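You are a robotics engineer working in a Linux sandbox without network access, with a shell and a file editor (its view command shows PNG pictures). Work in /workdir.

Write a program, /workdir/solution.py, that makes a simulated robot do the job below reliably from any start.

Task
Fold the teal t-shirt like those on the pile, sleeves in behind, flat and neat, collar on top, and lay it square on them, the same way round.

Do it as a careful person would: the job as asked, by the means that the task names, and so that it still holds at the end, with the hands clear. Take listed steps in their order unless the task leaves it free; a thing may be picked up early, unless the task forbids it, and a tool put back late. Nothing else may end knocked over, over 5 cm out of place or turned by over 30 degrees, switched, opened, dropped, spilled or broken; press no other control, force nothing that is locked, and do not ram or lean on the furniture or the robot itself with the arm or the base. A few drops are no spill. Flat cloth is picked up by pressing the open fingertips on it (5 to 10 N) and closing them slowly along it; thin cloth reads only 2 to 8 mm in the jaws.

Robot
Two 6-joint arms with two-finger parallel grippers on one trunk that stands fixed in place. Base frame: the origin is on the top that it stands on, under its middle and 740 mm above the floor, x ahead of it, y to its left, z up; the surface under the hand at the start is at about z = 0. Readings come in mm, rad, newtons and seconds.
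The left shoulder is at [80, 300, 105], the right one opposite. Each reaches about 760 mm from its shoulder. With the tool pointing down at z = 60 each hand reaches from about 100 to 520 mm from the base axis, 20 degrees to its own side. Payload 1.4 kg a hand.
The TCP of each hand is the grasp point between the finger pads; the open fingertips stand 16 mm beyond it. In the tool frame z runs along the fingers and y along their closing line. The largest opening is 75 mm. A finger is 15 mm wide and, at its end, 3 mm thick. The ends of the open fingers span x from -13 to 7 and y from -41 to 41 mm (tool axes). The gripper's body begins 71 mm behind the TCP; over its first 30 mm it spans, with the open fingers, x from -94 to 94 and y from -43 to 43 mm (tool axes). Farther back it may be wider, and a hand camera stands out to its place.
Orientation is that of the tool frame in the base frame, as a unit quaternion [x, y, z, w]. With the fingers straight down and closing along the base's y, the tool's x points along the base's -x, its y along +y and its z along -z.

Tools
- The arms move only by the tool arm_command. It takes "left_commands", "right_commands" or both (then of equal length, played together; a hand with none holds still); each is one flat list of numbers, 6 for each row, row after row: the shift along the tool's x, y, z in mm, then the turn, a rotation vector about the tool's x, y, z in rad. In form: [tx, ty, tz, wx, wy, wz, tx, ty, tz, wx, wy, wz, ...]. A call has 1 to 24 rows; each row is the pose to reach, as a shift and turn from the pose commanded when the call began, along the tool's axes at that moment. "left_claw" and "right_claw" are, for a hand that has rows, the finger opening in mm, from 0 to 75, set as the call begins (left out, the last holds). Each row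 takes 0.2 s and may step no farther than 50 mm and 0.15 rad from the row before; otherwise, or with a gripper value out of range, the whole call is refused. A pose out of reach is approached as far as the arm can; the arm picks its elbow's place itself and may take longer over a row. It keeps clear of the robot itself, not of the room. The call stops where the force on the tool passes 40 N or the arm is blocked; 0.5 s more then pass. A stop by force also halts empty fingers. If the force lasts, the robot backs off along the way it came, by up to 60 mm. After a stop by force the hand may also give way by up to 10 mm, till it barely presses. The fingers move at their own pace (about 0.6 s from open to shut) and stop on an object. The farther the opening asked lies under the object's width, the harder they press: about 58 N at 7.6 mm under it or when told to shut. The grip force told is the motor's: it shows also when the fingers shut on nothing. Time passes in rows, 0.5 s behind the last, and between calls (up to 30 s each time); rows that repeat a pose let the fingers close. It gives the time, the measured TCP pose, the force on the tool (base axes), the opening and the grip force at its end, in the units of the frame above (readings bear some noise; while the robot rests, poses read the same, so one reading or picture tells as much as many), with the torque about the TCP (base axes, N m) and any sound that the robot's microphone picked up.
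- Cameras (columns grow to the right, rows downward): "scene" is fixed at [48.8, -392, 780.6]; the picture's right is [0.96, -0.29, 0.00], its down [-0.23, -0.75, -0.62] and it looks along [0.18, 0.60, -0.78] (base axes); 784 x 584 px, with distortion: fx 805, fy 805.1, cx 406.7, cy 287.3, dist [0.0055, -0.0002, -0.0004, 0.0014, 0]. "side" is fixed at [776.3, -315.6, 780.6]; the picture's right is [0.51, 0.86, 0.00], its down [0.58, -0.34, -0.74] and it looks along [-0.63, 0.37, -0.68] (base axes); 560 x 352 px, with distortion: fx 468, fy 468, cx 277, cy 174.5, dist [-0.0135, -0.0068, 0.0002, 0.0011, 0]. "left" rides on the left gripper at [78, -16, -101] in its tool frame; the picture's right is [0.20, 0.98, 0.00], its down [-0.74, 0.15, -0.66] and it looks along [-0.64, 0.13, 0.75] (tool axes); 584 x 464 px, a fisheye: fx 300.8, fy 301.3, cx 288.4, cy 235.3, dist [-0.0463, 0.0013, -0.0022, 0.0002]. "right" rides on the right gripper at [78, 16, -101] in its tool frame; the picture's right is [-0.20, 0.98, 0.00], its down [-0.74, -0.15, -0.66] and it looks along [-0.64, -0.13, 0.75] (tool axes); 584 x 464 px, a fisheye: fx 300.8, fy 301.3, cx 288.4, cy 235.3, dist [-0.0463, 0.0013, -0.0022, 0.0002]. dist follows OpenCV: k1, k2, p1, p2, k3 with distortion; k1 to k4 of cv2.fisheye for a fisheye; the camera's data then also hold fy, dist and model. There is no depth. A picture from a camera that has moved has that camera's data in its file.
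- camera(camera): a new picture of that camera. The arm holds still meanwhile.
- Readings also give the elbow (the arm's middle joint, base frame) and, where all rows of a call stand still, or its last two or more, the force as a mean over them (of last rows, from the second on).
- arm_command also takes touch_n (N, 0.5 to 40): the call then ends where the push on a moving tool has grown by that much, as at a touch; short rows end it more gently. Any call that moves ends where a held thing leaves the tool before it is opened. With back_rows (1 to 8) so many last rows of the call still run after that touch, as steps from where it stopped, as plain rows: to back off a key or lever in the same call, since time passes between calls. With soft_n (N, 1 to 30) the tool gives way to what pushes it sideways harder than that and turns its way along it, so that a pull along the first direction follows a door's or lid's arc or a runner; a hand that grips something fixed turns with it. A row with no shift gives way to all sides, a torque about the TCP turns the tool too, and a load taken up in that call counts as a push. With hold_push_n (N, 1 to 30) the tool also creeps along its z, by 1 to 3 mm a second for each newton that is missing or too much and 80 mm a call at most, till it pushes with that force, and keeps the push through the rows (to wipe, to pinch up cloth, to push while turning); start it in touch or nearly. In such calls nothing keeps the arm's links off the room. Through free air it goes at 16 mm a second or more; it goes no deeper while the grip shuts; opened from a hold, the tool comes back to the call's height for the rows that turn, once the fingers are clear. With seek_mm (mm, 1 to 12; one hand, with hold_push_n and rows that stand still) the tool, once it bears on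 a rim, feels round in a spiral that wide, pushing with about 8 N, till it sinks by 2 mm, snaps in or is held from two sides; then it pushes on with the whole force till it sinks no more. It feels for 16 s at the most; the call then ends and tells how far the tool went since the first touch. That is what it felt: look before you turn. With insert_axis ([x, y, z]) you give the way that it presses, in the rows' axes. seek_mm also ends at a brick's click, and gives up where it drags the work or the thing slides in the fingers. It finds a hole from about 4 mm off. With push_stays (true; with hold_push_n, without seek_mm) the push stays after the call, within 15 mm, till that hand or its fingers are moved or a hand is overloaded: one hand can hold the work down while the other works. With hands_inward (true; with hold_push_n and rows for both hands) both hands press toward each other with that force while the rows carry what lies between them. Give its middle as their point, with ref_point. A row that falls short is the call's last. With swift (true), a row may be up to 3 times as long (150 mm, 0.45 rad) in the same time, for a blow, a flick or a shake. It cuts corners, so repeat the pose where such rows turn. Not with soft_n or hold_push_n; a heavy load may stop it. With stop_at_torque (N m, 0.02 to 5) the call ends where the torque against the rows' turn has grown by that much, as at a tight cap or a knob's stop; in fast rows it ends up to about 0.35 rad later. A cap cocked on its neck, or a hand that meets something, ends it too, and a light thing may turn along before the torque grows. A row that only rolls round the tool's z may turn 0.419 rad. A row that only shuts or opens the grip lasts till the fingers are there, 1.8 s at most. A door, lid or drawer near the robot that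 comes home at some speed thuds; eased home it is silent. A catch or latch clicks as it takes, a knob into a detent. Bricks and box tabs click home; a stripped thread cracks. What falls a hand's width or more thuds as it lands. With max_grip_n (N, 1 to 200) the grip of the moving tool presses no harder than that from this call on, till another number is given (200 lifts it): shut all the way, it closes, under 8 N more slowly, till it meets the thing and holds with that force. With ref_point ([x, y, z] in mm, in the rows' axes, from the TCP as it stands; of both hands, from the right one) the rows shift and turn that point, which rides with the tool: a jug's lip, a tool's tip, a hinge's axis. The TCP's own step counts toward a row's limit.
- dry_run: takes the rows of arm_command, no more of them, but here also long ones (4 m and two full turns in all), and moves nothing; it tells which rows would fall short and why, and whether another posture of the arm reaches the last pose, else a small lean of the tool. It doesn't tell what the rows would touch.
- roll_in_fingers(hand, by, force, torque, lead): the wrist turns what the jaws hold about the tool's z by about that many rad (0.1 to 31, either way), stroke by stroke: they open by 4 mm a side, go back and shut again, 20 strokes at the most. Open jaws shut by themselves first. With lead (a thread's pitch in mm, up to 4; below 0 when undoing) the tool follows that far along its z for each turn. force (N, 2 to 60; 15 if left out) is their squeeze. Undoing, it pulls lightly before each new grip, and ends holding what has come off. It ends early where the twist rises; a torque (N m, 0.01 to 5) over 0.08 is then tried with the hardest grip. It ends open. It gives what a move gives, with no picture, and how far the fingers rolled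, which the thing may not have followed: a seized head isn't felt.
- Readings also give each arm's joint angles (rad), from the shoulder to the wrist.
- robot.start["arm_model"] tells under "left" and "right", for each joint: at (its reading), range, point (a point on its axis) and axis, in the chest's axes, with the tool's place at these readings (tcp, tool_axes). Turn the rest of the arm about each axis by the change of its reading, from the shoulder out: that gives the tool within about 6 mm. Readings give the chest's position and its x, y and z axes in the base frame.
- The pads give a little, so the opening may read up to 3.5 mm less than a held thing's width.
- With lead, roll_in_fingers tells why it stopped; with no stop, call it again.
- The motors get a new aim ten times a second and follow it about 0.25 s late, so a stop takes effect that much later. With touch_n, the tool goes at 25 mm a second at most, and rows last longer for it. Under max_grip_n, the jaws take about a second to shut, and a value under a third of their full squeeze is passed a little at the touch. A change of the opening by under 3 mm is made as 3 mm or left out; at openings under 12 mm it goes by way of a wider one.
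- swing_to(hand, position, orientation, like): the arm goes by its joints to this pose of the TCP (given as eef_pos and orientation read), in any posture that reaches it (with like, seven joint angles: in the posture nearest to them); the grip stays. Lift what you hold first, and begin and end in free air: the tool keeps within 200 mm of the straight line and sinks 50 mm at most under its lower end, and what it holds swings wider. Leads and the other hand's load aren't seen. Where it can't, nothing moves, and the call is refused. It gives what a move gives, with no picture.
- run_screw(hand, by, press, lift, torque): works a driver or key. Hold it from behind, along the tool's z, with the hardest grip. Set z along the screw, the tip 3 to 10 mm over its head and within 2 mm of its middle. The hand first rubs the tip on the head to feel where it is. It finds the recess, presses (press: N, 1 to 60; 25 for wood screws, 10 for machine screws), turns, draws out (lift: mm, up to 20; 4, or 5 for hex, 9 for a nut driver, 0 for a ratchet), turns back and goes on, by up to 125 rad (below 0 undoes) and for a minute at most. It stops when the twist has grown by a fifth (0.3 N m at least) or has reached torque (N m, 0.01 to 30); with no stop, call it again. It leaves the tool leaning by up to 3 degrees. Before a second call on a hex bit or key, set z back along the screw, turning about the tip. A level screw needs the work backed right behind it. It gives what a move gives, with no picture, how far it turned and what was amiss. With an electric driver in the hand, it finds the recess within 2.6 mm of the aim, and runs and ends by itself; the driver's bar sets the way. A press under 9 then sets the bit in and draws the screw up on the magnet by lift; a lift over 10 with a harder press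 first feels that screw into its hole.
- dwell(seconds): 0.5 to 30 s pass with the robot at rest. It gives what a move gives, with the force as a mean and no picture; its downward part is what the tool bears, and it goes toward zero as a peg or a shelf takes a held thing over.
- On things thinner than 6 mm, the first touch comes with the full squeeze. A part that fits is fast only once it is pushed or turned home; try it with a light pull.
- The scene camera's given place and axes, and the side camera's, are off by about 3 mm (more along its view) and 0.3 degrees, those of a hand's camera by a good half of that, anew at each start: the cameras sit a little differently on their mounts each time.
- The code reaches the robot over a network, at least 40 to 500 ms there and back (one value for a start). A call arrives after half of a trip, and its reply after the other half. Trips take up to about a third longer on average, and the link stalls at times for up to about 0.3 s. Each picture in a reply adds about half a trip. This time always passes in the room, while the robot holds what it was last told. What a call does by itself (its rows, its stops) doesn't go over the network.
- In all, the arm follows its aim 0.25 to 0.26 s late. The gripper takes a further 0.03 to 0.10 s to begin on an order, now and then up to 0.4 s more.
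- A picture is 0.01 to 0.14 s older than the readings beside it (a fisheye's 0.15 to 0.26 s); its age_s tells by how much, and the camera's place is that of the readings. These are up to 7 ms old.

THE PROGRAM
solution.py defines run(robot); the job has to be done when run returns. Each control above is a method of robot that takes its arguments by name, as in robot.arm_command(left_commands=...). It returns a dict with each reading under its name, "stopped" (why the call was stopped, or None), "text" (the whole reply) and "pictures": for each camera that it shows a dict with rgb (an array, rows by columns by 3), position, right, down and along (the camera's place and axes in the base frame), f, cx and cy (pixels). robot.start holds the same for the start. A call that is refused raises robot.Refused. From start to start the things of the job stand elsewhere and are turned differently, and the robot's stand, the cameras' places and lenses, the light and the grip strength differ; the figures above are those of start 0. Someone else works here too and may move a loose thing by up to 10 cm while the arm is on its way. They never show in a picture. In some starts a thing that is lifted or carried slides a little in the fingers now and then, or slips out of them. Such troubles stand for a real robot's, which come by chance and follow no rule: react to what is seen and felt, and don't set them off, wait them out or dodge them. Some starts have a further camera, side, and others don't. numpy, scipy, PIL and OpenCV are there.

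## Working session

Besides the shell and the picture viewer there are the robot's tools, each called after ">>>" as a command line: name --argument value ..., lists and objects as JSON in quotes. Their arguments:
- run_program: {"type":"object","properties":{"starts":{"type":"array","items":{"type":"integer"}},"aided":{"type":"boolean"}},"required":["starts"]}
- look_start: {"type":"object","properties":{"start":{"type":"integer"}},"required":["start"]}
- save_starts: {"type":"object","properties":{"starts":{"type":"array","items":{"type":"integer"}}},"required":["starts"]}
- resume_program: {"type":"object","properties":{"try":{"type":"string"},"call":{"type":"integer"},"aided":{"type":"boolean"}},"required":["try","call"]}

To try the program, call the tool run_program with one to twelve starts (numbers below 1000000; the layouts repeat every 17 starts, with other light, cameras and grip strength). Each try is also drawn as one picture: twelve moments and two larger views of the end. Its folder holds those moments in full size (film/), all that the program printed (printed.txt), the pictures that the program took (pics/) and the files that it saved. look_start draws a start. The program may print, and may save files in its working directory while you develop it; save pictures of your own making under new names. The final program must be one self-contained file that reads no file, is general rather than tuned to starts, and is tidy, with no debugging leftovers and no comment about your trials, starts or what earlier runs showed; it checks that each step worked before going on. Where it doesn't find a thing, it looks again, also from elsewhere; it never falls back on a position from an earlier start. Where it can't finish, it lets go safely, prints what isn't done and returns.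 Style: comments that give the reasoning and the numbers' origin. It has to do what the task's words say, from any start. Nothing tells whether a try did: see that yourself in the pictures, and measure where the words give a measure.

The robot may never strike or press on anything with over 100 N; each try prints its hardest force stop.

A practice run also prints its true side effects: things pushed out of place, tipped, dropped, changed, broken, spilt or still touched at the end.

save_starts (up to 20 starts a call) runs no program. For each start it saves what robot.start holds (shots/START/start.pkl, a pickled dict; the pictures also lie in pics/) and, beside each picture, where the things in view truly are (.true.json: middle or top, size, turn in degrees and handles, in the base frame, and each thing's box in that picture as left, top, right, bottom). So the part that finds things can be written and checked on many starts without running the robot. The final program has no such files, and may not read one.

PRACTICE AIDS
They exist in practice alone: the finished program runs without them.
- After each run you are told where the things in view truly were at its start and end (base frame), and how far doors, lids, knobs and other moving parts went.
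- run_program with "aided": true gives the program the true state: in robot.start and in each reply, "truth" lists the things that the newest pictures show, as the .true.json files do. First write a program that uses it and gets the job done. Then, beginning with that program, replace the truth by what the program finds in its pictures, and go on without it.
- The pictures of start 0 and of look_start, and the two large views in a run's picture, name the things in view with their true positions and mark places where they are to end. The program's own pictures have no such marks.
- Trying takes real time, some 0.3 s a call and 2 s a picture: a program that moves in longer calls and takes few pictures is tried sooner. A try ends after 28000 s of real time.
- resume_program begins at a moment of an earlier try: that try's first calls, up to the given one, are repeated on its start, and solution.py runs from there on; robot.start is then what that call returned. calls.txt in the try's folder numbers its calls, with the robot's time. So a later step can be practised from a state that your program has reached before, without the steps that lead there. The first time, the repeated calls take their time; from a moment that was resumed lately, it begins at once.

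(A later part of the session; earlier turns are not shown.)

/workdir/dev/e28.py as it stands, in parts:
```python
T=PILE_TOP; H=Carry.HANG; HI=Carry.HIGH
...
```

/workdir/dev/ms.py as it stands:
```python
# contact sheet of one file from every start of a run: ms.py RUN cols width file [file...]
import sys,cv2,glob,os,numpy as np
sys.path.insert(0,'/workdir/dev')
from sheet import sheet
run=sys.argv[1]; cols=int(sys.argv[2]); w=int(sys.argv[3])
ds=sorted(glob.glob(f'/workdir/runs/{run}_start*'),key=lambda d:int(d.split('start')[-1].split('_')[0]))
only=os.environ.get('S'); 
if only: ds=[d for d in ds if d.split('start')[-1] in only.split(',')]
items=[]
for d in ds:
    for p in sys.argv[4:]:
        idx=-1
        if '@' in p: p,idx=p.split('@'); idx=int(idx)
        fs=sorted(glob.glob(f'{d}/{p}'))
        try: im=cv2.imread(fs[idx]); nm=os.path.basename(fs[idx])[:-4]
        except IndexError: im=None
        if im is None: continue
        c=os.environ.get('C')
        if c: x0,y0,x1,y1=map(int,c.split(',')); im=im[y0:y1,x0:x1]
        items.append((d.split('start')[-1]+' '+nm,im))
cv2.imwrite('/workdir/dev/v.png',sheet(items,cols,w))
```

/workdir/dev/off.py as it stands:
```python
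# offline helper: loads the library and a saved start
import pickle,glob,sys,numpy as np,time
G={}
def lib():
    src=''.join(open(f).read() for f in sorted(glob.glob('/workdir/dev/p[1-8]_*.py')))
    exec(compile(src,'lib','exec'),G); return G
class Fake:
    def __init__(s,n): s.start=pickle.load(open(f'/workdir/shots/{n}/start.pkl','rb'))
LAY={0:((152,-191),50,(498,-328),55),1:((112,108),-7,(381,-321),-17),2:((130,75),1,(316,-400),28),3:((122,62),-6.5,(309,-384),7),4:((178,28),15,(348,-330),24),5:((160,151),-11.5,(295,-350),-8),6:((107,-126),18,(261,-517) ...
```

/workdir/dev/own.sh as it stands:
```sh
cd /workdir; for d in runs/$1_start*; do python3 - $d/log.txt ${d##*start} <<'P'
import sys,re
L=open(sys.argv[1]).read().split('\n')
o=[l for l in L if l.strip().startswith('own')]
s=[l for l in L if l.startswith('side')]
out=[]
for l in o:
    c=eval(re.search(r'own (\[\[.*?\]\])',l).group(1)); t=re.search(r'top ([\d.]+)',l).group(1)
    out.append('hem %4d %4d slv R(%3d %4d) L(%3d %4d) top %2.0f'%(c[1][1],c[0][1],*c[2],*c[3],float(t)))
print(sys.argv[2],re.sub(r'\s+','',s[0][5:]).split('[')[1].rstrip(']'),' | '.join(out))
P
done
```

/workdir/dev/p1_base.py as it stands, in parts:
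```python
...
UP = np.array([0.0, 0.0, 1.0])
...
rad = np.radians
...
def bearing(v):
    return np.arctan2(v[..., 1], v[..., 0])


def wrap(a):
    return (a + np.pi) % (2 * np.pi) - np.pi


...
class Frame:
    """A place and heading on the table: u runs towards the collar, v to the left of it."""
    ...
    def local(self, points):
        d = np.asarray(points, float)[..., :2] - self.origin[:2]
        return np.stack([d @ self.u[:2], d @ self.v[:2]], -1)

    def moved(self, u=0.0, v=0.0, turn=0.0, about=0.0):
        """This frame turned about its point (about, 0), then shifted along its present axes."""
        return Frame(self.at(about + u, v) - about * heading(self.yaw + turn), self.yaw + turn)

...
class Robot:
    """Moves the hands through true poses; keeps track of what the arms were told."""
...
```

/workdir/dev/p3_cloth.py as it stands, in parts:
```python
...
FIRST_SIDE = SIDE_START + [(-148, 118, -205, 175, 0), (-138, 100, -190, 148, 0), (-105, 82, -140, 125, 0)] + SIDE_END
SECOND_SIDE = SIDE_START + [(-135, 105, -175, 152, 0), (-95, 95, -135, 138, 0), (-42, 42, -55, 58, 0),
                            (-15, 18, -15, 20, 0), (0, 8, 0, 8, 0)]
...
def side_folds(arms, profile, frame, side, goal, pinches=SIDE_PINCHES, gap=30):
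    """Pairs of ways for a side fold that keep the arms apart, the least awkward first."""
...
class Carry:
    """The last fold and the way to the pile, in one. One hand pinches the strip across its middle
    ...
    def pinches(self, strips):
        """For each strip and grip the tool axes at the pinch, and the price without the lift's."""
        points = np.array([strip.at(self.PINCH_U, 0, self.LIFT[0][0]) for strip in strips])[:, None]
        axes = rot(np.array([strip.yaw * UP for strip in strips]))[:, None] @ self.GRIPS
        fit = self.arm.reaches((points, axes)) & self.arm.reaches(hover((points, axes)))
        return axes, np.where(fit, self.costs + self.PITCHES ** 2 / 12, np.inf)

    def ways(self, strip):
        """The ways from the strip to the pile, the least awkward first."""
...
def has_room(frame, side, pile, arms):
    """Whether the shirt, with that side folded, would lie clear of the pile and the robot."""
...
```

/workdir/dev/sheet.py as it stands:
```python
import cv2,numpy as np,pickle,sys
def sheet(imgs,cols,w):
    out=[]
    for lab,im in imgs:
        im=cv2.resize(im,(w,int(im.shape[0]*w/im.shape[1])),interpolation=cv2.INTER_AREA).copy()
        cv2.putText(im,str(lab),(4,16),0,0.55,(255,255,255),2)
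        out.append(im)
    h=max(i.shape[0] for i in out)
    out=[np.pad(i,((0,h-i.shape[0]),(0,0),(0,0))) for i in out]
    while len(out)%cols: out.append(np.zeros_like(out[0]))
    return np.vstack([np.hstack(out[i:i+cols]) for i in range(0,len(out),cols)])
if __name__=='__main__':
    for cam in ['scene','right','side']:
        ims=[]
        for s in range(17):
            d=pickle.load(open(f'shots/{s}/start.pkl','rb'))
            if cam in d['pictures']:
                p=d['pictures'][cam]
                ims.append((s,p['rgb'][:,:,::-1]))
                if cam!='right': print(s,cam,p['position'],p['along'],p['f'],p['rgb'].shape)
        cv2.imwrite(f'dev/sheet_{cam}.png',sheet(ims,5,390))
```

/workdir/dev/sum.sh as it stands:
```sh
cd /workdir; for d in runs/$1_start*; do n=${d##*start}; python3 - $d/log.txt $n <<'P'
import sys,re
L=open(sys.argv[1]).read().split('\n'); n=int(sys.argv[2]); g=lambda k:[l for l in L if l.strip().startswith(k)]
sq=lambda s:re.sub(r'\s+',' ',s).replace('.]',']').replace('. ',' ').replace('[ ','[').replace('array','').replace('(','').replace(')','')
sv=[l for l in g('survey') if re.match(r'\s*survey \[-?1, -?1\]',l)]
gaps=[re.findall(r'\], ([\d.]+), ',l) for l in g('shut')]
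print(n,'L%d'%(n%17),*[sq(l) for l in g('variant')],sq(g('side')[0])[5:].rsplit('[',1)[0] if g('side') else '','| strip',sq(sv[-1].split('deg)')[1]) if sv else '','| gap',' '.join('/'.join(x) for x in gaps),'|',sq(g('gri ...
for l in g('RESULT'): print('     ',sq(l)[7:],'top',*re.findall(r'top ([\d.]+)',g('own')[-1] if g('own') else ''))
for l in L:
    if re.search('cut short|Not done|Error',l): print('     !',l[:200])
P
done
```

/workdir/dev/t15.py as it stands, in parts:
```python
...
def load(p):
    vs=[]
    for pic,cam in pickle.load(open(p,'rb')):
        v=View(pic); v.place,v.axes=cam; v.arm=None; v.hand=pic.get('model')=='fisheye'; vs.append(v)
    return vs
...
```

View /workdir/dev/v1.png

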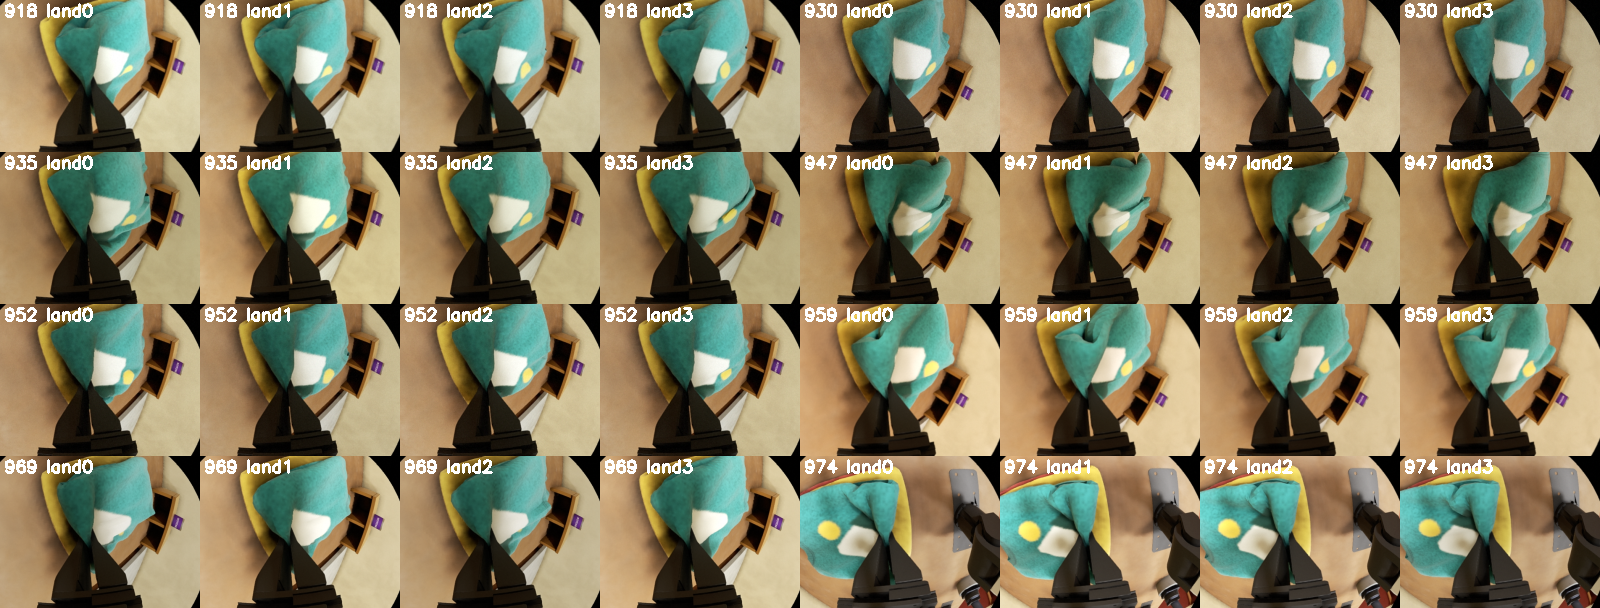

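View /workdir/dev/v.png

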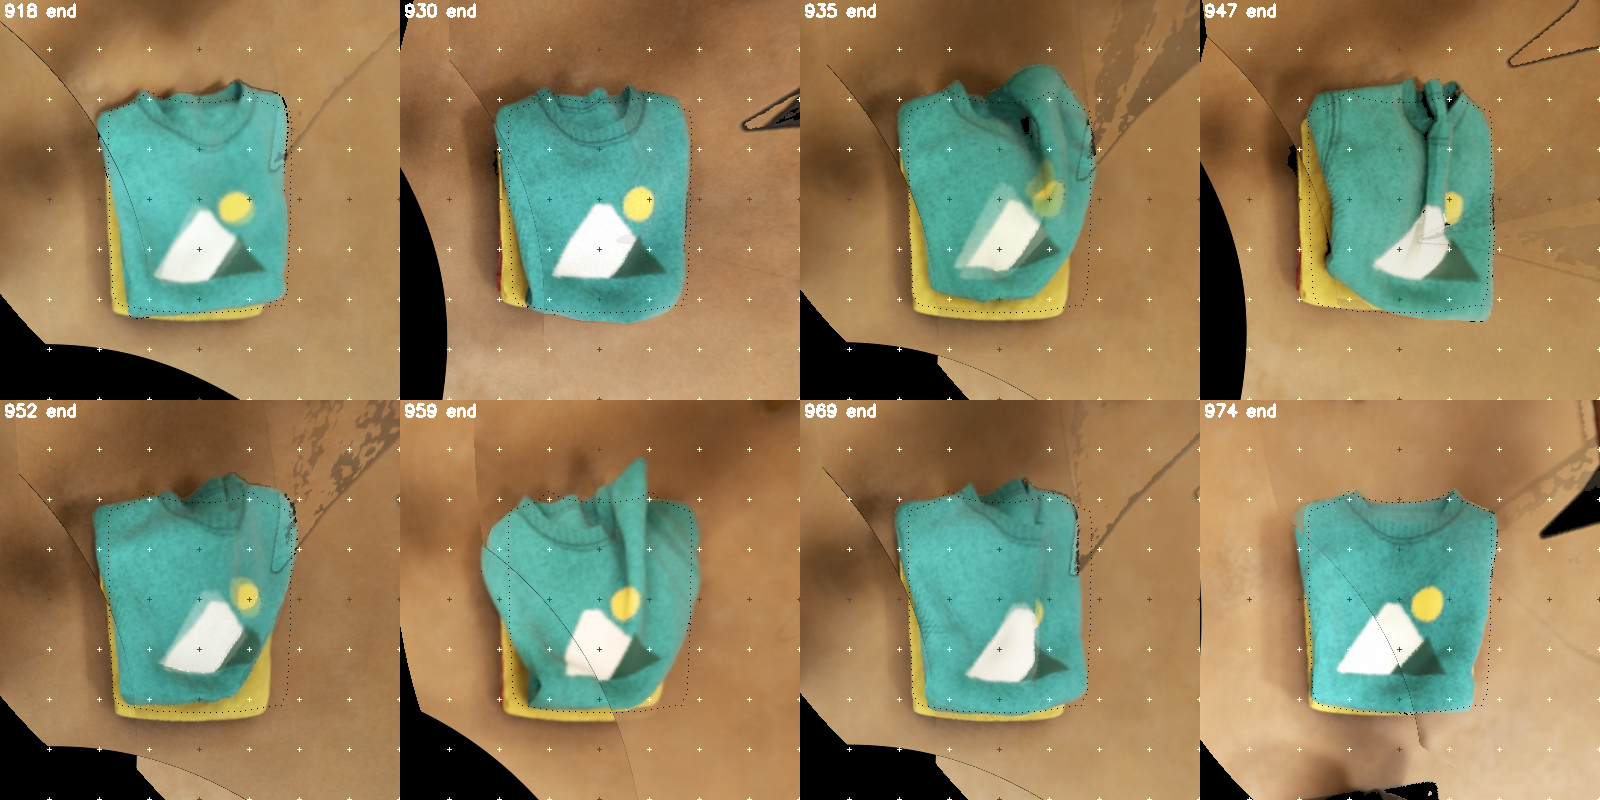

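```bash
cd /workdir/dev; sh sum.sh 041 | grep strip; sh own.sh 041 | cut -c1-140; C=130,30,430,530 python3 ms.py 041 8 200 a1.png; cp v.png v1.png; python3 ms.py 041 8 200 a0.png;  python3 -c "
import cv2,numpy as np
cv2.imwrite('v.png',np.vstack([cv2.imread('v.png'),cv2.imread('v1.png')]))"; grep -h "plan" ../runs/041_start952/log.txt
```

```text
918 L0 -1 [0 0] 0.0  | strip  81.31685 91.1 [[-66., -90], [65., 90]] | gap 3.0/3.5 3.8/3.6 6.2 |  flip -1 pitch 6 0 10 30 60 50 30 40 40
930 L12 -1 [0 0] 0.0  | strip  81.03034 86.8 [[-63., -87], [63., 93]] | gap 4.0/3.7 4.0/3.7 6.8 |  flip -1 pitch 6 0 20 30 50 40 20 40 40
935 L0 -1 [0 0] 0.0  | strip  87.782684 87.1 [[-67., -96], [68., 99]] | gap 3.0/3.0 3.8/3.6 3.8 |  flip -1 pitch 6 0 10 30 60 50 30 40 40
947 L12 -1 [0 0] 0.0  | strip  84.429474 81.7 [[-65., -90], [67., 98]] | gap 4.1/3.8 4.2/3.6 5.9 |  flip -1 pitch 6 0 20 30 50 40 20 40 40
952 L0 -1 [0 0] 0.0  | strip  87.549065 86.0 [[-67., -101], [70., 100]] | gap 4.1/3.3 3.0/3.3 7.8 |  flip -1 pitch 6 0 10 30 60 50 30 40 40
959 L7 -1 [-0 0] 0.0  | strip  82.92637 83.5 [[-67., -98], [67., 88]] | gap 3.0/3.5 3.8/4.3 5.1 |  flip -1 pitch 12 10 20 40 50 40 20 40 40
969 L0 -1 [0 0] 0.0  | strip  88.69603 87.8 [[-69., -88], [69., 90]] | gap 4.2/3.8 4.5/3.8 7.3 |  flip -1 pitch 6 0 10 30 60 50 30 40 40
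974 L5 -1 [-0 -150] 5.0  | strip  83.6992 89.6 [[-67., -95], [66., 89]] | gap 4.2/3.5 3.0/2.9 6.0 |  flip 1 pitch 0 10 30 50 30 30 20 10 0
918 0.0.]0.0 hem   23  166 slv R(355   46) L(346  248) top 19 | hem   11    2 slv R(358   38) L(359  -27) top 27 | hem    1   15 slv R( 59  
930 0.0.]0.0 hem   16  160 slv R(370   58) L(346  248) top 19 | hem   13   -3 slv R(376   59) L(375  -43) top 26 | hem  -10  -28 slv R( 54  
935 0.0.]0.0 hem   24  152 slv R(366   54) L(348  247) top 20 | hem    5   10 slv R(359   53) L(366  -38) top 28 | hem    3   -1 slv R(113  
947 0.0.]0.0 hem   11  152 slv R(369   67) L(344  249) top 22 | hem    4   17 slv R(372   62) L(365  -40) top 26 | hem  -25   32 slv R( 45  
952 0.0.]0.0 hem   25  161 slv R(371   39) L(353  241) top 21 | hem   10   -8 slv R(372   43) L(384  -23) top 25 | hem   26   -4 slv R(135  
959 -0.0.]0.0 hem   13  158 slv R(362   44) L(349  246) top 20 | hem    7   -4 slv R(361  -42) L(363  -36) top 31 | hem   -8   -6 slv R( 98 
969 0.0.]0.0 hem   26  157 slv R(363   52) L(342  246) top 20 | hem   15   -4 slv R(364   38) L(347   -8) top 32 | hem   21   20 slv R( 57  
974 -0.-150.]5.0 hem   14  155 slv R(374   57) L(345  249) top 20 | hem    6   -6 slv R(379   53) L(378  -42) top 28 | hem  -10   -7 slv R( 
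 plan True [('right', 6, [239.0, -200.0, 3.0], 46, 10), ('left', 32, [470.0, 43.0, 3.0], -144, 10)]
 plan True [('right', 6, [138.0, -118.0, 3.0], 54, 10), ('left', 9, [334.0, 154.0, 3.0], 54, 0)]
 plan True [('right', 17, [282.0, -38.0, 4.0], -40, 6)]
```

View /workdir/dev/v.png

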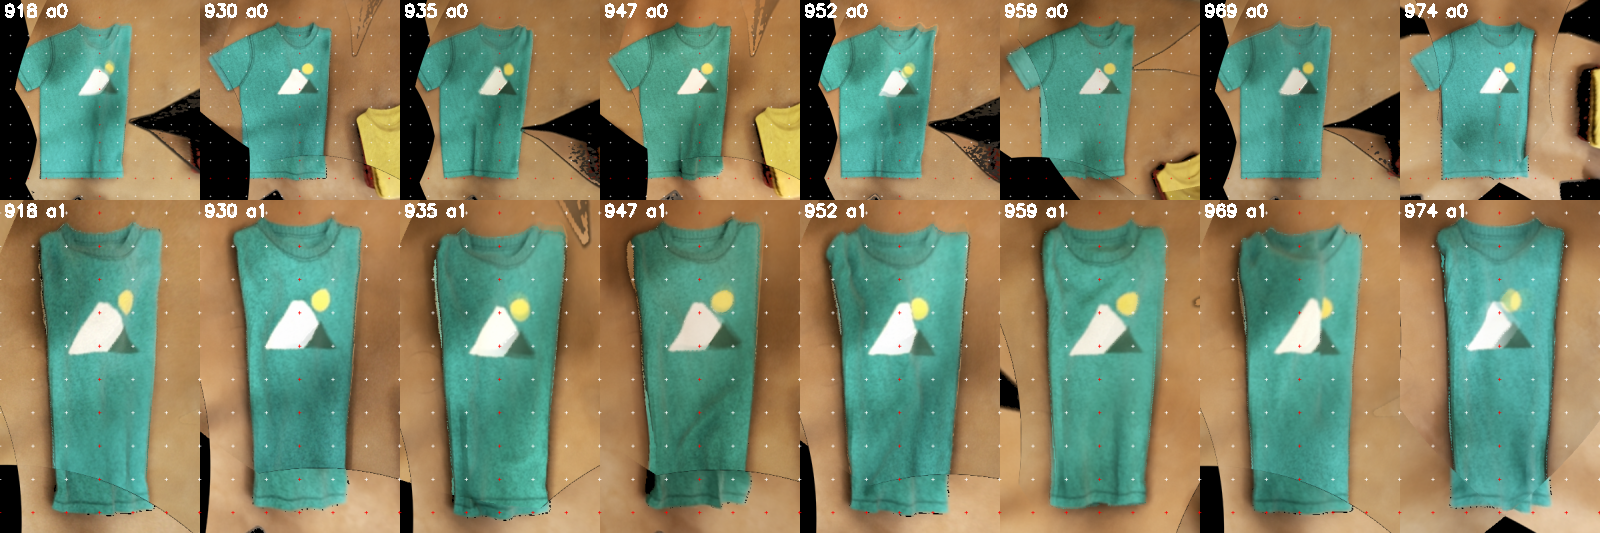

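```bash
cd /workdir/dev; wc -l e*.py | sort -k2 -V | awk '{printf "%s:%s ",$2,$1}'; echo; for r in $(ls ../runs | cut -c1-3 | sort -u); do echo -n "$r($(ls -d ../runs/${r}_* | wc -l)) "; done; echo; for i in 5 6 7 8 9 10 11 12 13 14; do echo "== e$i"; grep -E "^#|^def |#" e$i.py | head -8 | cut -c1-160; done
```

```text
e1.py:27 e2.py:19 e3.py:24 e4.py:13 e5.py:107 e6.py:88 e7.py:99 e8.py:25 e9.py:105 e10.py:118 e11.py:105 e12.py:121 e13.py:128 e14.py:147 e15.py:136 e16.py:167 e17.py:177 e18.py:149 e19.py:194 e20.py:182 e21.py:1 e22.py:11 e23.py:10 e24.py:19 e25.py:6 e26.py:5 e27.py:5 e28.py:20 total:2208 
002(1) 003(1) 004(2) 005(6) 006(12) 007(12) 008(12) 009(12) 010(3) 011(12) 012(12) 013(1) 014(1) 015(1) 016(1) 017(12) 018(12) 019(12) 020(12) 021(12) 022(12) 023(1) 024(1) 025(1) 026(1) 027(1) 028(1) 029(1) 030(1) 031(12) 032(12) 033(12) 034(12) 035(1) 036(12) 037(12) 038(1) 039(1) 040(12) 041(8) 
== e5
def tr(bot,f):
def park(arm): return look_pose(arm,-5,230,135)
def survey(bot,f,tag,us=(225,),w=110):
def pinch(bot,poses,V):
def fold(bot,poses,out,height,V,inward=None,drag=0,z0=8):
def transfer(bot,point,f,pile,V,L=225):
def run(robot):
== e6
def tr(bot,f,tag=''):
def park(arm): return look_pose(arm,-5,230,135)
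def pinch(bot,poses,opening,n=8):
def swing(bot,poses,out,way,tag):
def let_go(bot,H,out):
def fold(bot,f,poses,out,height,opening,inward,end,z0,pics=False):
def glance(bot,f,h,u,turn,z=130):
def scoop_axes(arm,point,d,tilt):
== e7
def tr(bot,f,tag=''):
def pinch(bot,plan,opening,z,n=7):
def fold(bot,ends,out,way,opening,z,tag,spread=0,pics=False,f=None,to=None):
    # way: (s along out, z, tilt, share of the move to the new place)
def under(H,inward,end,z0,tilt,back=None):
def glance(bot,h,point,z=150,yaw=None):
def keep(name,views): pickle.dump([(v.picture,v.camera()) for v in views],open(name+'.pkl','wb'))
def corner(views,f,u):
== e8
def run(robot):
== e9
def tr(bot,f,tag=''):
def keep(name,views): pickle.dump([(v.picture,v.camera()) for v in views],open(name+'.pkl','wb'))
def approach(bot,plans,opening):
def pinch(bot,plan,n=7):
def fold(bot,ends,out,profile,opening,tag,**k):
def survey(bot,f,u,spread=110):
def rim_points(views,z): return np.vstack([v.ground(v.teal_rim(),z) for v in views])
def align(points,frame,keep):
== e10
def tr(bot,f,tag=''):
def keep(name,views): pickle.dump([(v.picture,v.camera()) for v in views],open(name+'.pkl','wb'))
def approach(bot,plans,opening):
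def pinch(bot,plan,n=7):
def fold(bot,ends,out,profile,opening,tag,**k):
def survey(bot,f,u,spread=110):
def rim_points(views,z): return np.vstack([v.ground(v.teal_rim(),z) for v in views])
def align(points,frame,keep):
== e11
def tr(bot,f,tag=''):
def keep(name,views): pickle.dump([(v.picture,v.camera()) for v in views],open(name+'.pkl','wb'))
def approach(bot,plans,opening):
def pinch(bot,plan,n=7):
def fold(bot,ends,out,profile,opening,tag,**k):
def survey(bot,f,u,spread=110):
def rim_points(views,z): return np.vstack([v.ground(v.teal_rim(),z) for v in views])
def align(points,frame,keep):
== e12
def tr(bot,f,tag=''):
def keep(name,views): pickle.dump([(v.picture,v.camera()) for v in views],open(name+'.pkl','wb'))
def approach(bot,plans,opening):
def pinch(bot,plan,n=7):
def fold(bot,ends,out,profile,opening,tag,**k):
def survey(bot,f,u,spread=110):
def rim_points(views,z): return np.vstack([v.ground(v.teal_rim(),z) for v in views])
def align(points,frame,keep):
== e13
def tr(bot,f,tag=''):
def keep(name,views): pickle.dump([(v.picture,v.camera()) for v in views],open(name+'.pkl','wb'))
def approach(bot,plans,opening):
def pinch(bot,plan,n=7):
def fold(bot,ends,out,profile,opening,tag,**k):
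def survey(bot,f,u,spread=110):
def rim_points(views,z): return np.vstack([v.ground(v.teal_rim(),z) for v in views])
def align(points,frame,keep):
== e14
def tr(bot,f,tag=''):
def keep(name,views): pickle.dump([(v.picture,v.camera()) for v in views],open(name+'.pkl','wb'))
def approach(bot,plans,opening):
def pinch(bot,plan,n=7):
def fold(bot,ends,out,profile,opening,tag,**k):
def survey(bot,f,u,spread=110):
def rim_points(views,z): return np.vstack([v.ground(v.teal_rim(),z) for v in views])
def align(points,frame,keep):
```

```bash
cd /workdir/dev; sed -n '/def scoop_axes/,$p' e6.py | cut -c1-200; echo ......; sed -n '/def run/,$p' e12.py | cut -c1-200; for r in 007 008 009 011 012 017 018 019 020 021 022; do echo -n "$r: "; ls $(ls -d ../runs/${r}_* | head -1) | tr '\n' ' '; echo; done
```

```text
def scoop_axes(arm,point,d,tilt):
    z=np.sin(tilt)*d-np.cos(tilt)*UP
    for s in (1,-1):
        x=s*np.cross(UP,d); R=np.c_[x,np.cross(z,x),z]
        if arm.reaches((point,R)): return R
def run(robot):
    k=(variant()-7)//17%12; hv,dv=k%4,k//4
    import sys; sys.stdout=open('log.txt','w'); note('half',hv,'drag',dv)
    bot=Robot(robot); A=bot.arms
    for h,e in pickle.load(open('/workdir/dev/err7.pkl','rb')).items(): A[h].error=e
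    f=f0=Frame((227,-108),rad(57.3)); pile=Frame((423,-302),rad(74))
    try:
        for side in (-1,1):
            poses={'left':pinch_pose(A['left'],f.at(385,side*90,4),f.yaw),'right':pinch_pose(A['right'],f.at(50,side*90,4),f.yaw)}
            fold(bot,f,poses,side*f.v,172,40,195,-16,8)
            bot.look('right'); t=tr(bot,f0,'side')
            if side<0 and t:
                oc=f0.local(np.array(t['own_corners'])); nk=f0.local(np.array(t['neck'])); hem=f0.at(oc[0][0],oc[0][1]-166)
                d=np.array(t['neck'])-hem; f=Frame(hem,np.arctan2(d[1],d[0])); note(f)
        if t: f=Frame(f.at(0,f.local(np.array(t['neck']))[1]),f.yaw)
        def two(u,v): return {'left':(f.at(u,v,8),tool(f.yaw-rad(75),rad(35))),'right':(f.at(u,-v,8),tool(f.yaw+rad(60),rad(35)))}
        if hv<3:
            v,op=((65,45),(50,55),(58,70))[hv]
            fold(bot,f,two(222,v),-f.u,228,op,70,130,18,True); end=92
        else:
            fold(bot,f,two(150,62),-f.u,155,45,100,30,18,True); bot.look('right'); tr(bot,f,'tuck')
            poses=two(222-45,62); pinch(bot,poses,40,6)
            swing(bot,poses,-f.u,[(0,0,12),(0,0,30),(20,0,62),(60,0,75),(100,0,62),(125,0,25)],'roll'); let_go(bot,HANDS,-f.u); end=52
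        views=[glance(bot,f,'left',end+100,70),glance(bot,f,'right',end+70,30)]; tr(bot,f,'half')
        cv2.imwrite('half.png',topdown(views,f,(end-80,end+320),(-200,200),15))
        a=A['right']; C=f.at(end-10,-95); d=unit(f.u*229+f.v*189); D=unit(pile.u*229+pile.v*189); T=pile.at(-114,-94)
        if dv<2:
            tilt=rad(45); R=scoop_axes(a,C+20*UP,d,tilt); depth=40
            bot.travel({'right':(C-10*d+80*UP,R)},claws={'right':50})
            bot.move({'right':[(C+5*d+30*UP,R),(C+5*d+14*UP,R)]},step=15); show(bot,'low')
            bot.move({'right':[(C+45*d+14*UP,R)]},step=10); show(bot,'in'); bot.look('right')
            bot.hold(['right'],3,claws={'right':0}); show(bot,'shut')
        else:
            depth=22; pose=pinch_pose(a,C+depth*d+10*UP,np.arctan2(d[1],d[0])+np.pi/2); R=pose[1]
            pinch(bot,{'right':pose},55)
        lift=(62,90,70)[dv]; R1=rot(UP*(pile.yaw-f.yaw))@R
        way=leaned(a,dense([C+depth*d+20*UP,C+depth*d+lift*UP]),R)+leaned(a,dense([C+depth*d+lift*UP,T+(depth+150)*D+lift*UP]),R,R1)
        bot.move({'right':way},step=22); show(bot,'mid'); [bot.look(c) for c in bot.fixed]
        bot.move({'right':leaned(a,dense([T+(depth+150)*D+lift*UP,T+(depth+30)*D+min(lift,70)*UP,T+depth*D+58*UP]),R1)},step=22); show(bot,'end'); [bot.look(c) for c in bot.fixed]
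        bot.hold(['right'],2,claws={'right':28})
        p=T+depth*D+58*UP
        bot.move({'right':leaned(a,dense([p,p-45*D+15*UP,p-60*D+90*UP] if dv<2 else [p,p+90*UP]),R1)},step=25)
        views=[]; R1=tool(pile.yaw-rad(90))
        for u,v in ((0,10),):
            bot.travel({'right':leaned(a,[pile.at(u,v,190)],R1)[0]},claws={'right':0}); views.append(bot.look('right'))
        bot.travel({'right':look_pose(a,-40,200,130)}); views+=[bot.look(c) for c in bot.fixed]; tr(bot,pile,'end')
        cv2.imwrite('end.png',topdown(views,pile,(-200,200),(-200,200),55))
    except GiveUp as e: note('gave up',e)
......
def run(robot):
    bot,k=resume(robot,'012'); note('variant',k,robot.start['clock'])
    if robot.start['clock']>60:
        f=Frame((77,-197),rad(38.4)); near=218
        single(bot,f,'left',f.at(322,79),f.v,under(6,150,165,0,18,0),75,(2,3)); snap(bot,f,'half')
    else:
        f=Frame((16,-114),rad(35.6)); near=216
        prof=[(0,6,0,0),(0,28,0,0),(-25,100,0,0),(-70,165,0,0),(-120,190,0,0),(-185,190,0,0),(-185,165,0,0),(-165,142,0,0),(-25,25,0,0),(-10,18,0,0)]
        fold_seen(bot,f,[f.at(near+25,76),f.at(388,76)],f.v,prof,45,(5,6))
        snap(bot,f,'s1')
007: calls.txt end.png film film.png fold0.pkl fold0.png fold1.pkl fold1.png log.txt pics printed.txt solution.py 
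008: calls.txt end.png film film.png half.png log.txt pics printed.txt solution.py 
009: calls.txt end.pkl end.png err.pkl film film.png half.pkl half.png log.txt pics printed.txt solution.py 
011: calls.txt end.pkl end.png err.pkl film film.png g.pkl half.pkl half.png log.txt pics printed.txt s0.pkl s0.png s1.pkl s1.png solution.py tow0.pkl tow0.png tow1.pkl tow1.png tow2.pkl tow2.png 
012: a1.pkl a1.png calls.txt end.pkl end.png err.pkl film film.png g.pkl half.pkl half.png log.txt pics printed.txt s0.pkl s0.png solution.py 
017: a0.pkl a0.png a1.pkl a1.png calls.txt end.pkl end.png err.pkl f.pkl film film.png first.pkl g.pkl half.pkl half.png log.txt pics printed.txt solution.py 
018: a0.pkl a0.png a1.pkl a1.png a1_truth.pkl calls.txt end.pkl end.png err.pkl f.pkl film film.png first.pkl log.txt pics pile.pkl pile_truth.pkl printed.txt solution.py 
019: a0.pkl a0.png a1.pkl a1.png a1_truth.pkl calls.txt end.pkl end.png err.pkl f.pkl film film.png first.pkl log.txt pics printed.txt solution.py 
020: a0.pkl a0.png a1.pkl a1.png a1_truth.pkl calls.txt end.pkl end.png err.pkl f.pkl film film.png first.pkl log.txt pics printed.txt solution.py 
021: a0.pkl a0.png a1.pkl a1.png a1_truth.pkl calls.txt end.pkl end.png err.pkl f.pkl film film.png first.pkl log.txt pics printed.txt solution.py 
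022: a0.pkl a0.png a1.pkl a1.png a1_truth.pkl calls.txt end.pkl end.png err.pkl f.pkl film film.png first.pkl hang.png log.txt pics printed.txt solution.py 
```

```bash
cd /workdir/dev; python3 ms.py 022 6 260 hang.png; cp v.png v1.png; python3 ms.py 022 6 260 end.png;  python3 -c "
import cv2,numpy as np
cv2.imwrite('v.png',np.vstack([cv2.imread('v1.png'),cv2.imread('v.png')]))"; sed -n '/def run/,$p' e20.py | cut -c1-220 | head -40
```

```text
def run(robot):
    import sys,json,glob; sys.stdout=open('log.txt','w'); n=variant()
    Q=json.load(open('/workdir/dev/queue.json')); P=Q.pop(0); json.dump(Q,open('/workdir/dev/queue.json','w')); note('variant',P)
    d=sorted(glob.glob('/workdir/runs/*_start%d/f.pkl'%n))[0][:-5]
    bot=Robot(Resumed(robot,n)); L=LAY[n%17]; pile=Frame(L[2],rad(L[3]))
    for h,e in pickle.load(open(d+'err.pkl','rb')).items():
        a=bot.arms[h]; a.error=e; a.read(robot.start); a.aim=a.reading
    o,y,_=pickle.load(open(d+'f.pkl','rb'))
    try: carry(bot,Frame(o,y),pile,P); final(bot,pile)
    except GiveUp as e: note('gave up',e)
```

View /workdir/dev/v.png

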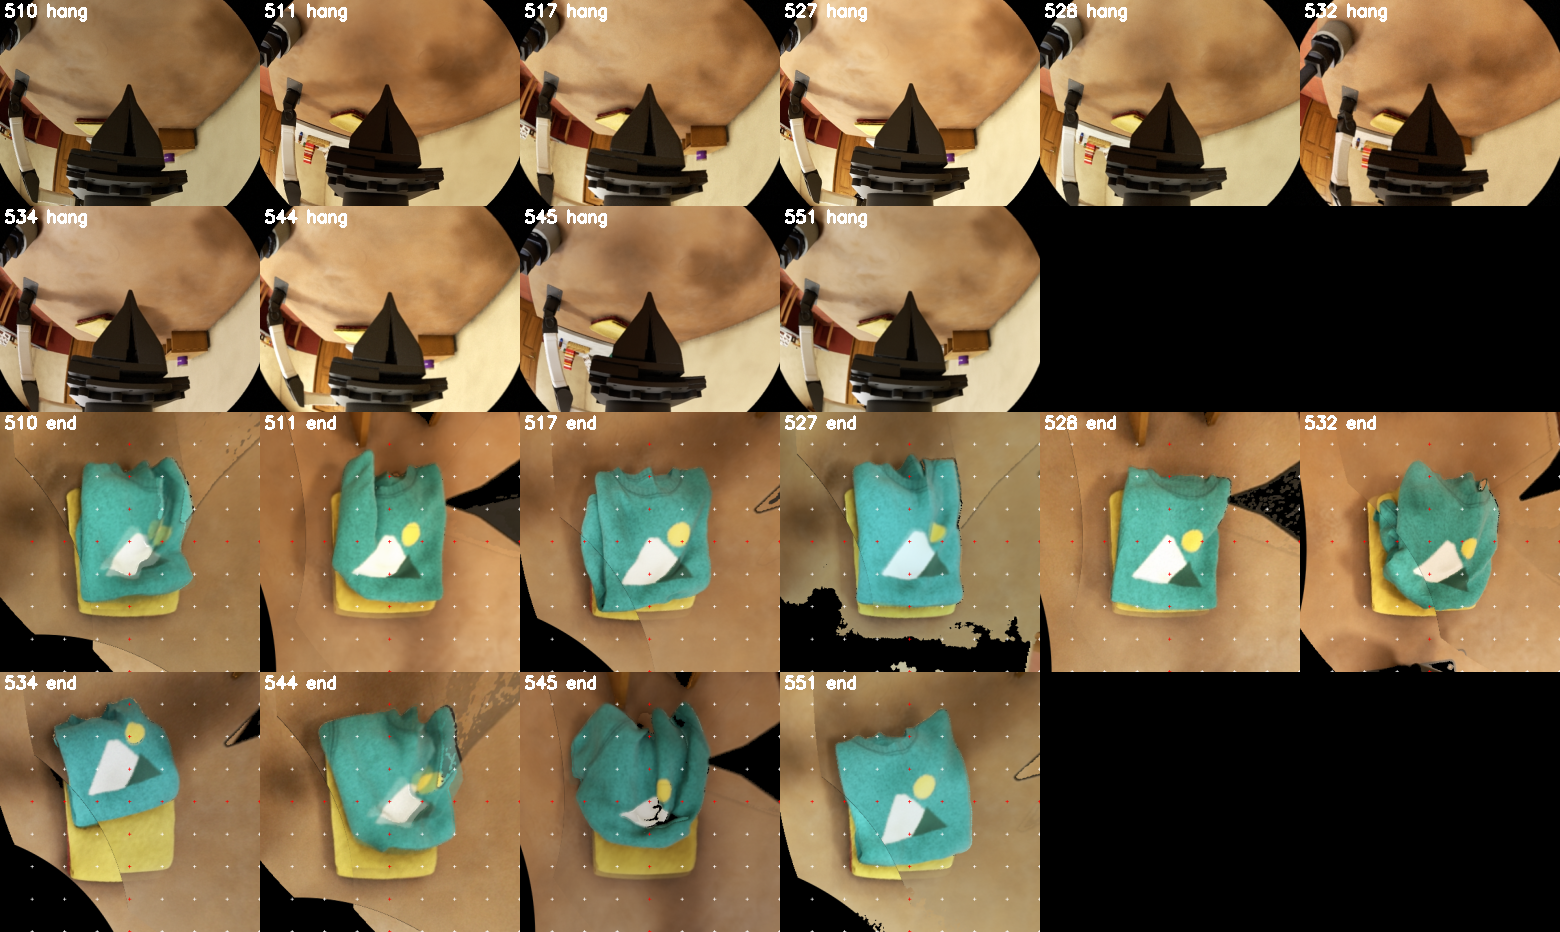

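```bash
cd /workdir/dev; cat > t31.py <<'E'
import sys,re,glob,pickle,numpy as np
from off import lib
G=lib(); globals().update(G)
num=lambda s:[float(x) for x in re.findall(r'-?\d+\.?\d*',s)]
M=Rotation.from_matrix(np.array([[-0.20,0.98,0],[-0.74,-0.15,-0.66],[-0.64,-0.13,0.75]])).as_matrix()
for run in sys.argv[1:]:
  for d in sorted(glob.glob(f'/workdir/runs/{run}_start*')):
    L=[l.strip() for l in open(d+'/log.txt')]; n=int(d.split('start')[-1]); g=lambda k:[l for l in L if l.startswith(k)]
    try: h=pickle.load(open(d+'/hover2.pkl','rb'))[0]; o=pickle.load(open(d+'/over.pkl','rb'))[0]
    except Exception: continue
    s=num(g('carry')[-1]); strip=Frame(s[:2],rad(s[2])); p=num(g('pile')[-1]); pile=Frame(p[:2],rad(p[2]))
    Rh=h[1][1].T@M; Ro=o[1][1].T@M; gr=num(g('grip')[0])
    c=Rh.T@strip.v; w=Ro@c
    tip=o[1][0]-Ro@np.array([78,16,-117])
    zl=np.array([strip.u,strip.v,UP])@Rh
    nk=num(re.search(r'neck (\[.*?\])',g('own')[-1]).group(1))
    print(n,'L%2d'%(n%17),'flip %2d pitch %3d'%(gr[0],gr[1]),'hover: lean u %4.1f v %5.1f skew %4.1f'%(np.degrees(zl[0,2]),np.degrees(zl[1,2]),np.degrees(zl[1,1])*gr[0]),'| hang: left end up %5.1f yaw %5.1f'%(np.degrees(np.arcsin(w[2])),np.degrees(wrap(bearing(w)-pile.yaw-np.pi/2))),'roll %3.0f'%np.degrees(np.arcsin(Ro[:,2]@pile.u)),'tip',pile.local(tip).round(),tip[2].round(),'neck',nk)
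E
python3 t31.py 037 040
```

```text
816 L 0 flip -1 pitch   6 hover: lean u  0.1 v  -6.0 skew  0.2 | hang: left end up   0.2 yaw  -0.8 roll  58 tip [114.   5.] 275.0 neck [103.0, -50.0]
823 L 7 flip -1 pitch  12 hover: lean u  0.5 v -11.4 skew -0.4 | hang: left end up   1.0 yaw  -1.6 roll  47 tip [113.   2.] 271.0 neck [100.0, -9.0]
831 L15 flip -1 pitch -18 hover: lean u  0.4 v  17.3 skew  0.4 | hang: left end up   0.7 yaw  -0.4 roll  54 tip [111.  11.] 272.0 neck [101.0, -1.0]
834 L 1 flip  1 pitch   6 hover: lean u  0.0 v   6.1 skew  0.9 | hang: left end up  -0.7 yaw   1.0 roll  39 tip [116.  -3.] 275.0 neck [103.0, 5.0]
845 L12 flip -1 pitch   6 hover: lean u -0.0 v  -5.4 skew  0.1 | hang: left end up   0.2 yaw  -1.3 roll  49 tip [115.   4.] 272.0 neck [106.0, -28.0]
852 L 2 flip -1 pitch   0 hover: lean u  0.3 v   0.3 skew -0.2 | hang: left end up   0.4 yaw  -1.1 roll  39 tip [113.   5.] 276.0 neck [93.0, 7.0]
861 L11 flip -1 pitch   0 hover: lean u -0.1 v   0.2 skew -0.1 | hang: left end up  -0.0 yaw  -0.7 roll  39 tip [113.   6.] 274.0 neck [111.0, 9.0]
864 L14 flip  1 pitch   6 hover: lean u -0.2 v   5.8 skew  0.8 | hang: left end up  -0.4 yaw   0.4 roll  30 tip [117.  -3.] 276.0 neck [100.0, 1.0]
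870 L 3 flip -1 pitch   0 hover: lean u  0.0 v   0.4 skew -0.2 | hang: left end up  -0.3 yaw  -0.8 roll  39 tip [113.   6.] 273.0 neck [112.0, -1.0]
872 L 5 flip  1 pitch   6 hover: lean u  0.3 v   5.5 skew  0.4 | hang: left end up  -0.3 yaw   0.6 roll  29 tip [117.  -5.] 274.0 neck [105.0, -31.0]
880 L13 flip -1 pitch  12 hover: lean u  0.4 v -11.4 skew -0.3 | hang: left end up   0.5 yaw  -1.2 roll  66 tip [115.   1.] 274.0 neck [115.0, -12.0]
884 L 0 flip -1 pitch   6 hover: lean u -0.4 v  -5.6 skew  0.2 | hang: left end up   0.3 yaw  -1.3 roll  58 tip [113.   4.] 273.0 neck [99.0, -32.0]
894 L10 flip  1 pitch   0 hover: lean u  0.0 v   0.1 skew  0.7 | hang: left end up  -0.7 yaw   0.9 roll  30 tip [117.  -5.] 275.0 neck [129.0, 3.0]
896 L12 flip -1 pitch   6 hover: lean u -0.2 v  -5.7 skew  0.2 | hang: left end up   0.1 yaw  -0.7 roll  48 tip [114.   4.] 273.0 neck [116.0, -2.0]
897 L13 flip -1 pitch  12 hover: lean u  0.7 v -11.8 skew -0.0 | hang: left end up   0.8 yaw  -1.0 roll  65 tip [117.   0.] 272.0 neck [109.0, -4.0]
898 L14 flip  1 pitch   6 hover: lean u -0.1 v   5.8 skew  0.7 | hang: left end up  -0.4 yaw   0.4 roll  29 tip [117.  -3.] 274.0 neck [114.0, 4.0]
899 L15 flip -1 pitch -12 hover: lean u  0.4 v  11.8 skew  0.4 | hang: left end up   0.0 yaw  -0.1 roll  48 tip [115.  10.] 273.0 neck [111.0, 13.0]
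901 L 0 flip -1 pitch   6 hover: lean u  0.5 v  -5.9 skew  0.4 | hang: left end up  -0.1 yaw  -0.8 roll  58 tip [115.   8.] 272.0 neck [105.0, -14.0]
911 L10 flip  1 pitch   0 hover: lean u -0.0 v  -0.2 skew  0.5 | hang: left end up   0.0 yaw   0.5 roll  30 tip [114.  -2.] 275.0 neck [117.0, -14.0]
913 L12 flip -1 pitch   6 hover: lean u  0.0 v  -5.5 skew -0.1 | hang: left end up  -0.0 yaw  -1.4 roll  49 tip [113.   5.] 273.0 neck [114.0, -36.0]
914 L13 flip -1 pitch  12 hover: lean u  0.3 v -11.8 skew  0.1 | hang: left end up   1.3 yaw  -0.9 roll  65 tip [116.   1.] 272.0 neck [109.0, -8.0]
915 L14 flip  1 pitch   6 hover: lean u -0.1 v   6.1 skew  0.4 | hang: left end up  -0.2 yaw  -0.1 roll  30 tip [115.  -2.] 275.0 neck [107.0, -8.0]
```

```bash
cd /workdir/dev; grep -E "pile|^side|shirt" ../runs/040_start916/log.txt | cut -c1-110 | grep -v -E "own|hov"; cat > t32.py <<'E'
from off import *
globals().update(lib())
arm=Robot(Fake(15)).arms['right']
for pile in (Frame((266,-359),rad(25.9)),Frame((271,-352),rad(25))):
  C=Carry(arm,pile); print(pile,C.costs.round())
  for x,y,a in ((84,-113,1.5),(84,-113,4),(84,-113,8),(84,-113,12),(110,-113,1.5),(140,-113,1.5),(84,-80,1.5),(150,-100,1),(156,-123,6)):
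    s=Frame((x,y),rad(a)); ax,c=C.pinches([s]); 
    print(s,[(int(w.grip//11*2-1),int(C.PITCHES[w.grip]),round(w.cost)) for w in C.ways(s)],np.isfinite(c[0]).astype(int))
E
python3 t32.py
```

```text
shirt (153, 128, -18.8 deg) 76.28505 90.4
  pile (266, -353, 25.5 deg) 77.85207 75.3 [31.2 43.8]
  pile (266, -359, 25.7 deg) 83.658226 96.5 [19.7 31.2]
side -1 [  -0. -180.] 20.0 [73.  92.5] 13.1
side 1 [0. 0.] 0.0 [77.1 92.2] 59.0
  pile (266, -359, 25.9 deg) 83.20218 98.3 [17.9 28.5]
Not done: 2 of 2 sides are folded, and the shirt is not on the pile (the hands can't reach the places to pinch
(266, -359, 25.9 deg) [52. 29. 22. 19. 17. 18. 17. 17. 19. 25. 37. inf inf inf inf inf inf inf
 inf inf inf inf]
(84, -113, 1.5 deg) [(-1, -30, 128)] [1 1 1 0 0 0 0 0 0 0 0 0 0 0 0 0 0 0 0 0 0 0]
(84, -113, 4.0 deg) [(-1, -30, 128)] [1 1 1 0 0 0 0 0 0 0 0 0 0 0 0 0 0 0 0 0 0 0]
(84, -113, 8.0 deg) [(-1, -24, 78), (-1, -30, 128)] [1 1 1 1 0 0 0 0 0 0 0 0 0 0 0 0 0 0 0 0 0 0]
(84, -113, 12.0 deg) [(-1, -18, 50), (-1, -24, 78), (-1, -30, 128)] [1 1 1 1 0 0 0 0 0 0 0 0 0 0 0 0 0 0 0 0 0 0]
(110, -113, 1.5 deg) [(-1, -24, 78), (-1, -30, 128)] [1 1 1 1 0 0 0 0 0 0 0 0 0 0 0 0 0 0 0 0 0 0]
(140, -113, 1.5 deg) [(-1, -18, 50), (-1, -24, 78), (-1, -30, 128)] [1 1 1 1 1 0 0 0 0 0 0 0 0 0 0 0 0 0 0 0 0 0]
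(84, -80, 1.5 deg) [] [0 0 0 0 0 0 0 0 0 0 0 0 0 0 0 0 0 0 0 0 0 0]
(150, -100, 1.0 deg) [(-1, -24, 78), (-1, -30, 128)] [1 1 1 1 0 0 0 0 0 0 0 0 0 0 0 0 0 0 0 0 0 0]
(156, -123, 6.0 deg) [(-1, -6, 22), (-1, 0, 28), (-1, -12, 33), (-1, -18, 50), (-1, -24, 78), (-1, -30, 128)] [1 1 1 1 1 1 0 0 0 0 0 0 0 0 0 0 0 0 0 0 0 0]
(271, -352, 25.0 deg) [42. 23. 17. 17. 15. 17. 16. 14. 16. 19. 24. inf inf 25. 21. 32. inf inf
 inf inf inf inf]
(84, -113, 1.5 deg) [(-1, -30, 118)] [1 1 1 0 0 0 0 0 0 0 0 0 0 1 1 1 0 0 0 0 0 0]
(84, -113, 4.0 deg) [(-1, -30, 118)] [1 1 1 0 0 0 0 0 0 0 0 0 0 1 1 1 0 0 0 0 0 0]
(84, -113, 8.0 deg) [(-1, -24, 72), (-1, -30, 118)] [1 1 1 1 0 0 0 0 0 0 0 0 0 1 1 1 0 0 0 0 0 0]
(84, -113, 12.0 deg) [(-1, -18, 45), (-1, -24, 72), (-1, -30, 118)] [1 1 1 1 0 0 0 0 0 0 0 0 0 1 1 1 0 0 0 0 0 0]
(110, -113, 1.5 deg) [(-1, -24, 72), (-1, -30, 118)] [1 1 1 1 0 0 0 0 0 0 0 0 0 1 1 1 0 0 0 0 0 0]
(140, -113, 1.5 deg) [(-1, -18, 45), (-1, -24, 72), (-1, -30, 118)] [1 1 1 1 1 0 0 0 0 0 0 0 0 0 1 1 0 0 0 0 0 0]
(84, -80, 1.5 deg) [] [0 0 0 0 0 0 0 0 0 0 0 0 0 0 1 1 0 0 0 0 0 0]
(150, -100, 1.0 deg) [(-1, -24, 72), (-1, -30, 118)] [1 1 1 1 0 0 0 0 0 0 0 0 0 0 1 1 0 0 0 0 0 0]
(156, -123, 6.0 deg) [(-1, -6, 20), (-1, 0, 26), (-1, -12, 31), (-1, -18, 45), (-1, -24, 72), (-1, -30, 118)] [1 1 1 1 1 1 0 0 0 0 0 0 0 0 1 1 0 0 0 0 0 0]
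```

```bash
cd /workdir/dev; grep -B3 -A2 "cut short" ../runs/040_start899/log.txt | cut -c1-150; cat > t33.py <<'E'
from off import *
globals().update(lib())
n=int(sys.argv[1]); L=LAY[n]; A=Robot(Fake(n)).arms; f=Frame(L[0],rad(L[1])); pile=Frame(L[2],rad(L[3])); C=Carry(A['right'],pile)
for out in (120,150,180,210):
  for along in (0,30,60,90):
    row=[]
    for turn in (15,20,25,30,35,40):
        g=f.moved(along,-out,rad(turn),about=217)
        if not has_room(g,-1,pile,A): row.append('room'); continue
        w=next(C.ways(g),None); p=[next(side_folds(A,*k,gap=35),None) for k in ((FIRST_SIDE,f,-1,g),(SECOND_SIDE,g,1,g))]
        row.append('%s/%s/%s'%(round(w.cost) if w else '-',*[round(x[0].cost+x[1].cost) if x else '-' for x in p]))
    print(out,along,' '.join('%-13s'%r for r in row))
E
python3 t33.py 15
```

```text
   hov [[2, 171], [1, -162], [348, -249], [348, 256]] z [2, 2, 3, 3] neck [436   3] top 8.0 pile [ 264. -418.] None [233.   4.]
   shut [('left', [0.0, 2.0, -1.0], 4.2, 6.8), ('right', [1.0, 3.0, 0.0], 3.1, 8.1)]
   down [('left', [5.0, 2.0, 2.0], 4.2), ('right', [0.0, 3.0, -0.0], 3.1)] 50.8
cut short: None ['left hand out of reach, approached as far as the arm can: row 3 (row 3: the arm would meet the other arm; short by 16.0 mm and 0.0 r
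  survey [-1] (163, -130, 2.7 deg) 81.616135 82.0 [array([-55., -92.])]
  survey [] (161, -128, 2.5 deg) 32.93365 55.5 []
120 0 -/32/29       -/72/25       -/102/22      45/-/22       20/-/18       19/-/16      
120 30 -/45/37       -/101/35      72/122/32     31/-/27       19/-/23       19/-/22      
120 60 -/82/38       118/106/48    31/-/48       19/-/36       19/-/33       19/-/26      
120 90 -/83/66       45/110/70     21/126/52     19/-/52       19/-/43       room         
150 0 -/37/23       -/40/27       72/102/23     31/-/22       room          room         
150 30 -/60/34       118/83/37     45/-/34       20/-/34       19/-/27       19/-/23      
150 60 -/81/53       45/80/53      20/103/50     19/-/50       room          room         
150 90 72/62/68      31/72/73      room          room          room          room         
180 0 room          room          room          room          room          room         
180 30 room          room          room          room          room          room         
180 60 room          room          room          room          room          room         
180 90 room          room          room          room          room          room         
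210 0 room          room          room          room          room          room         
210 30 room          room          room          room          room          room         
210 60 room          room          room          room          room          room         
210 90 room          room          room          room          room          room         
```

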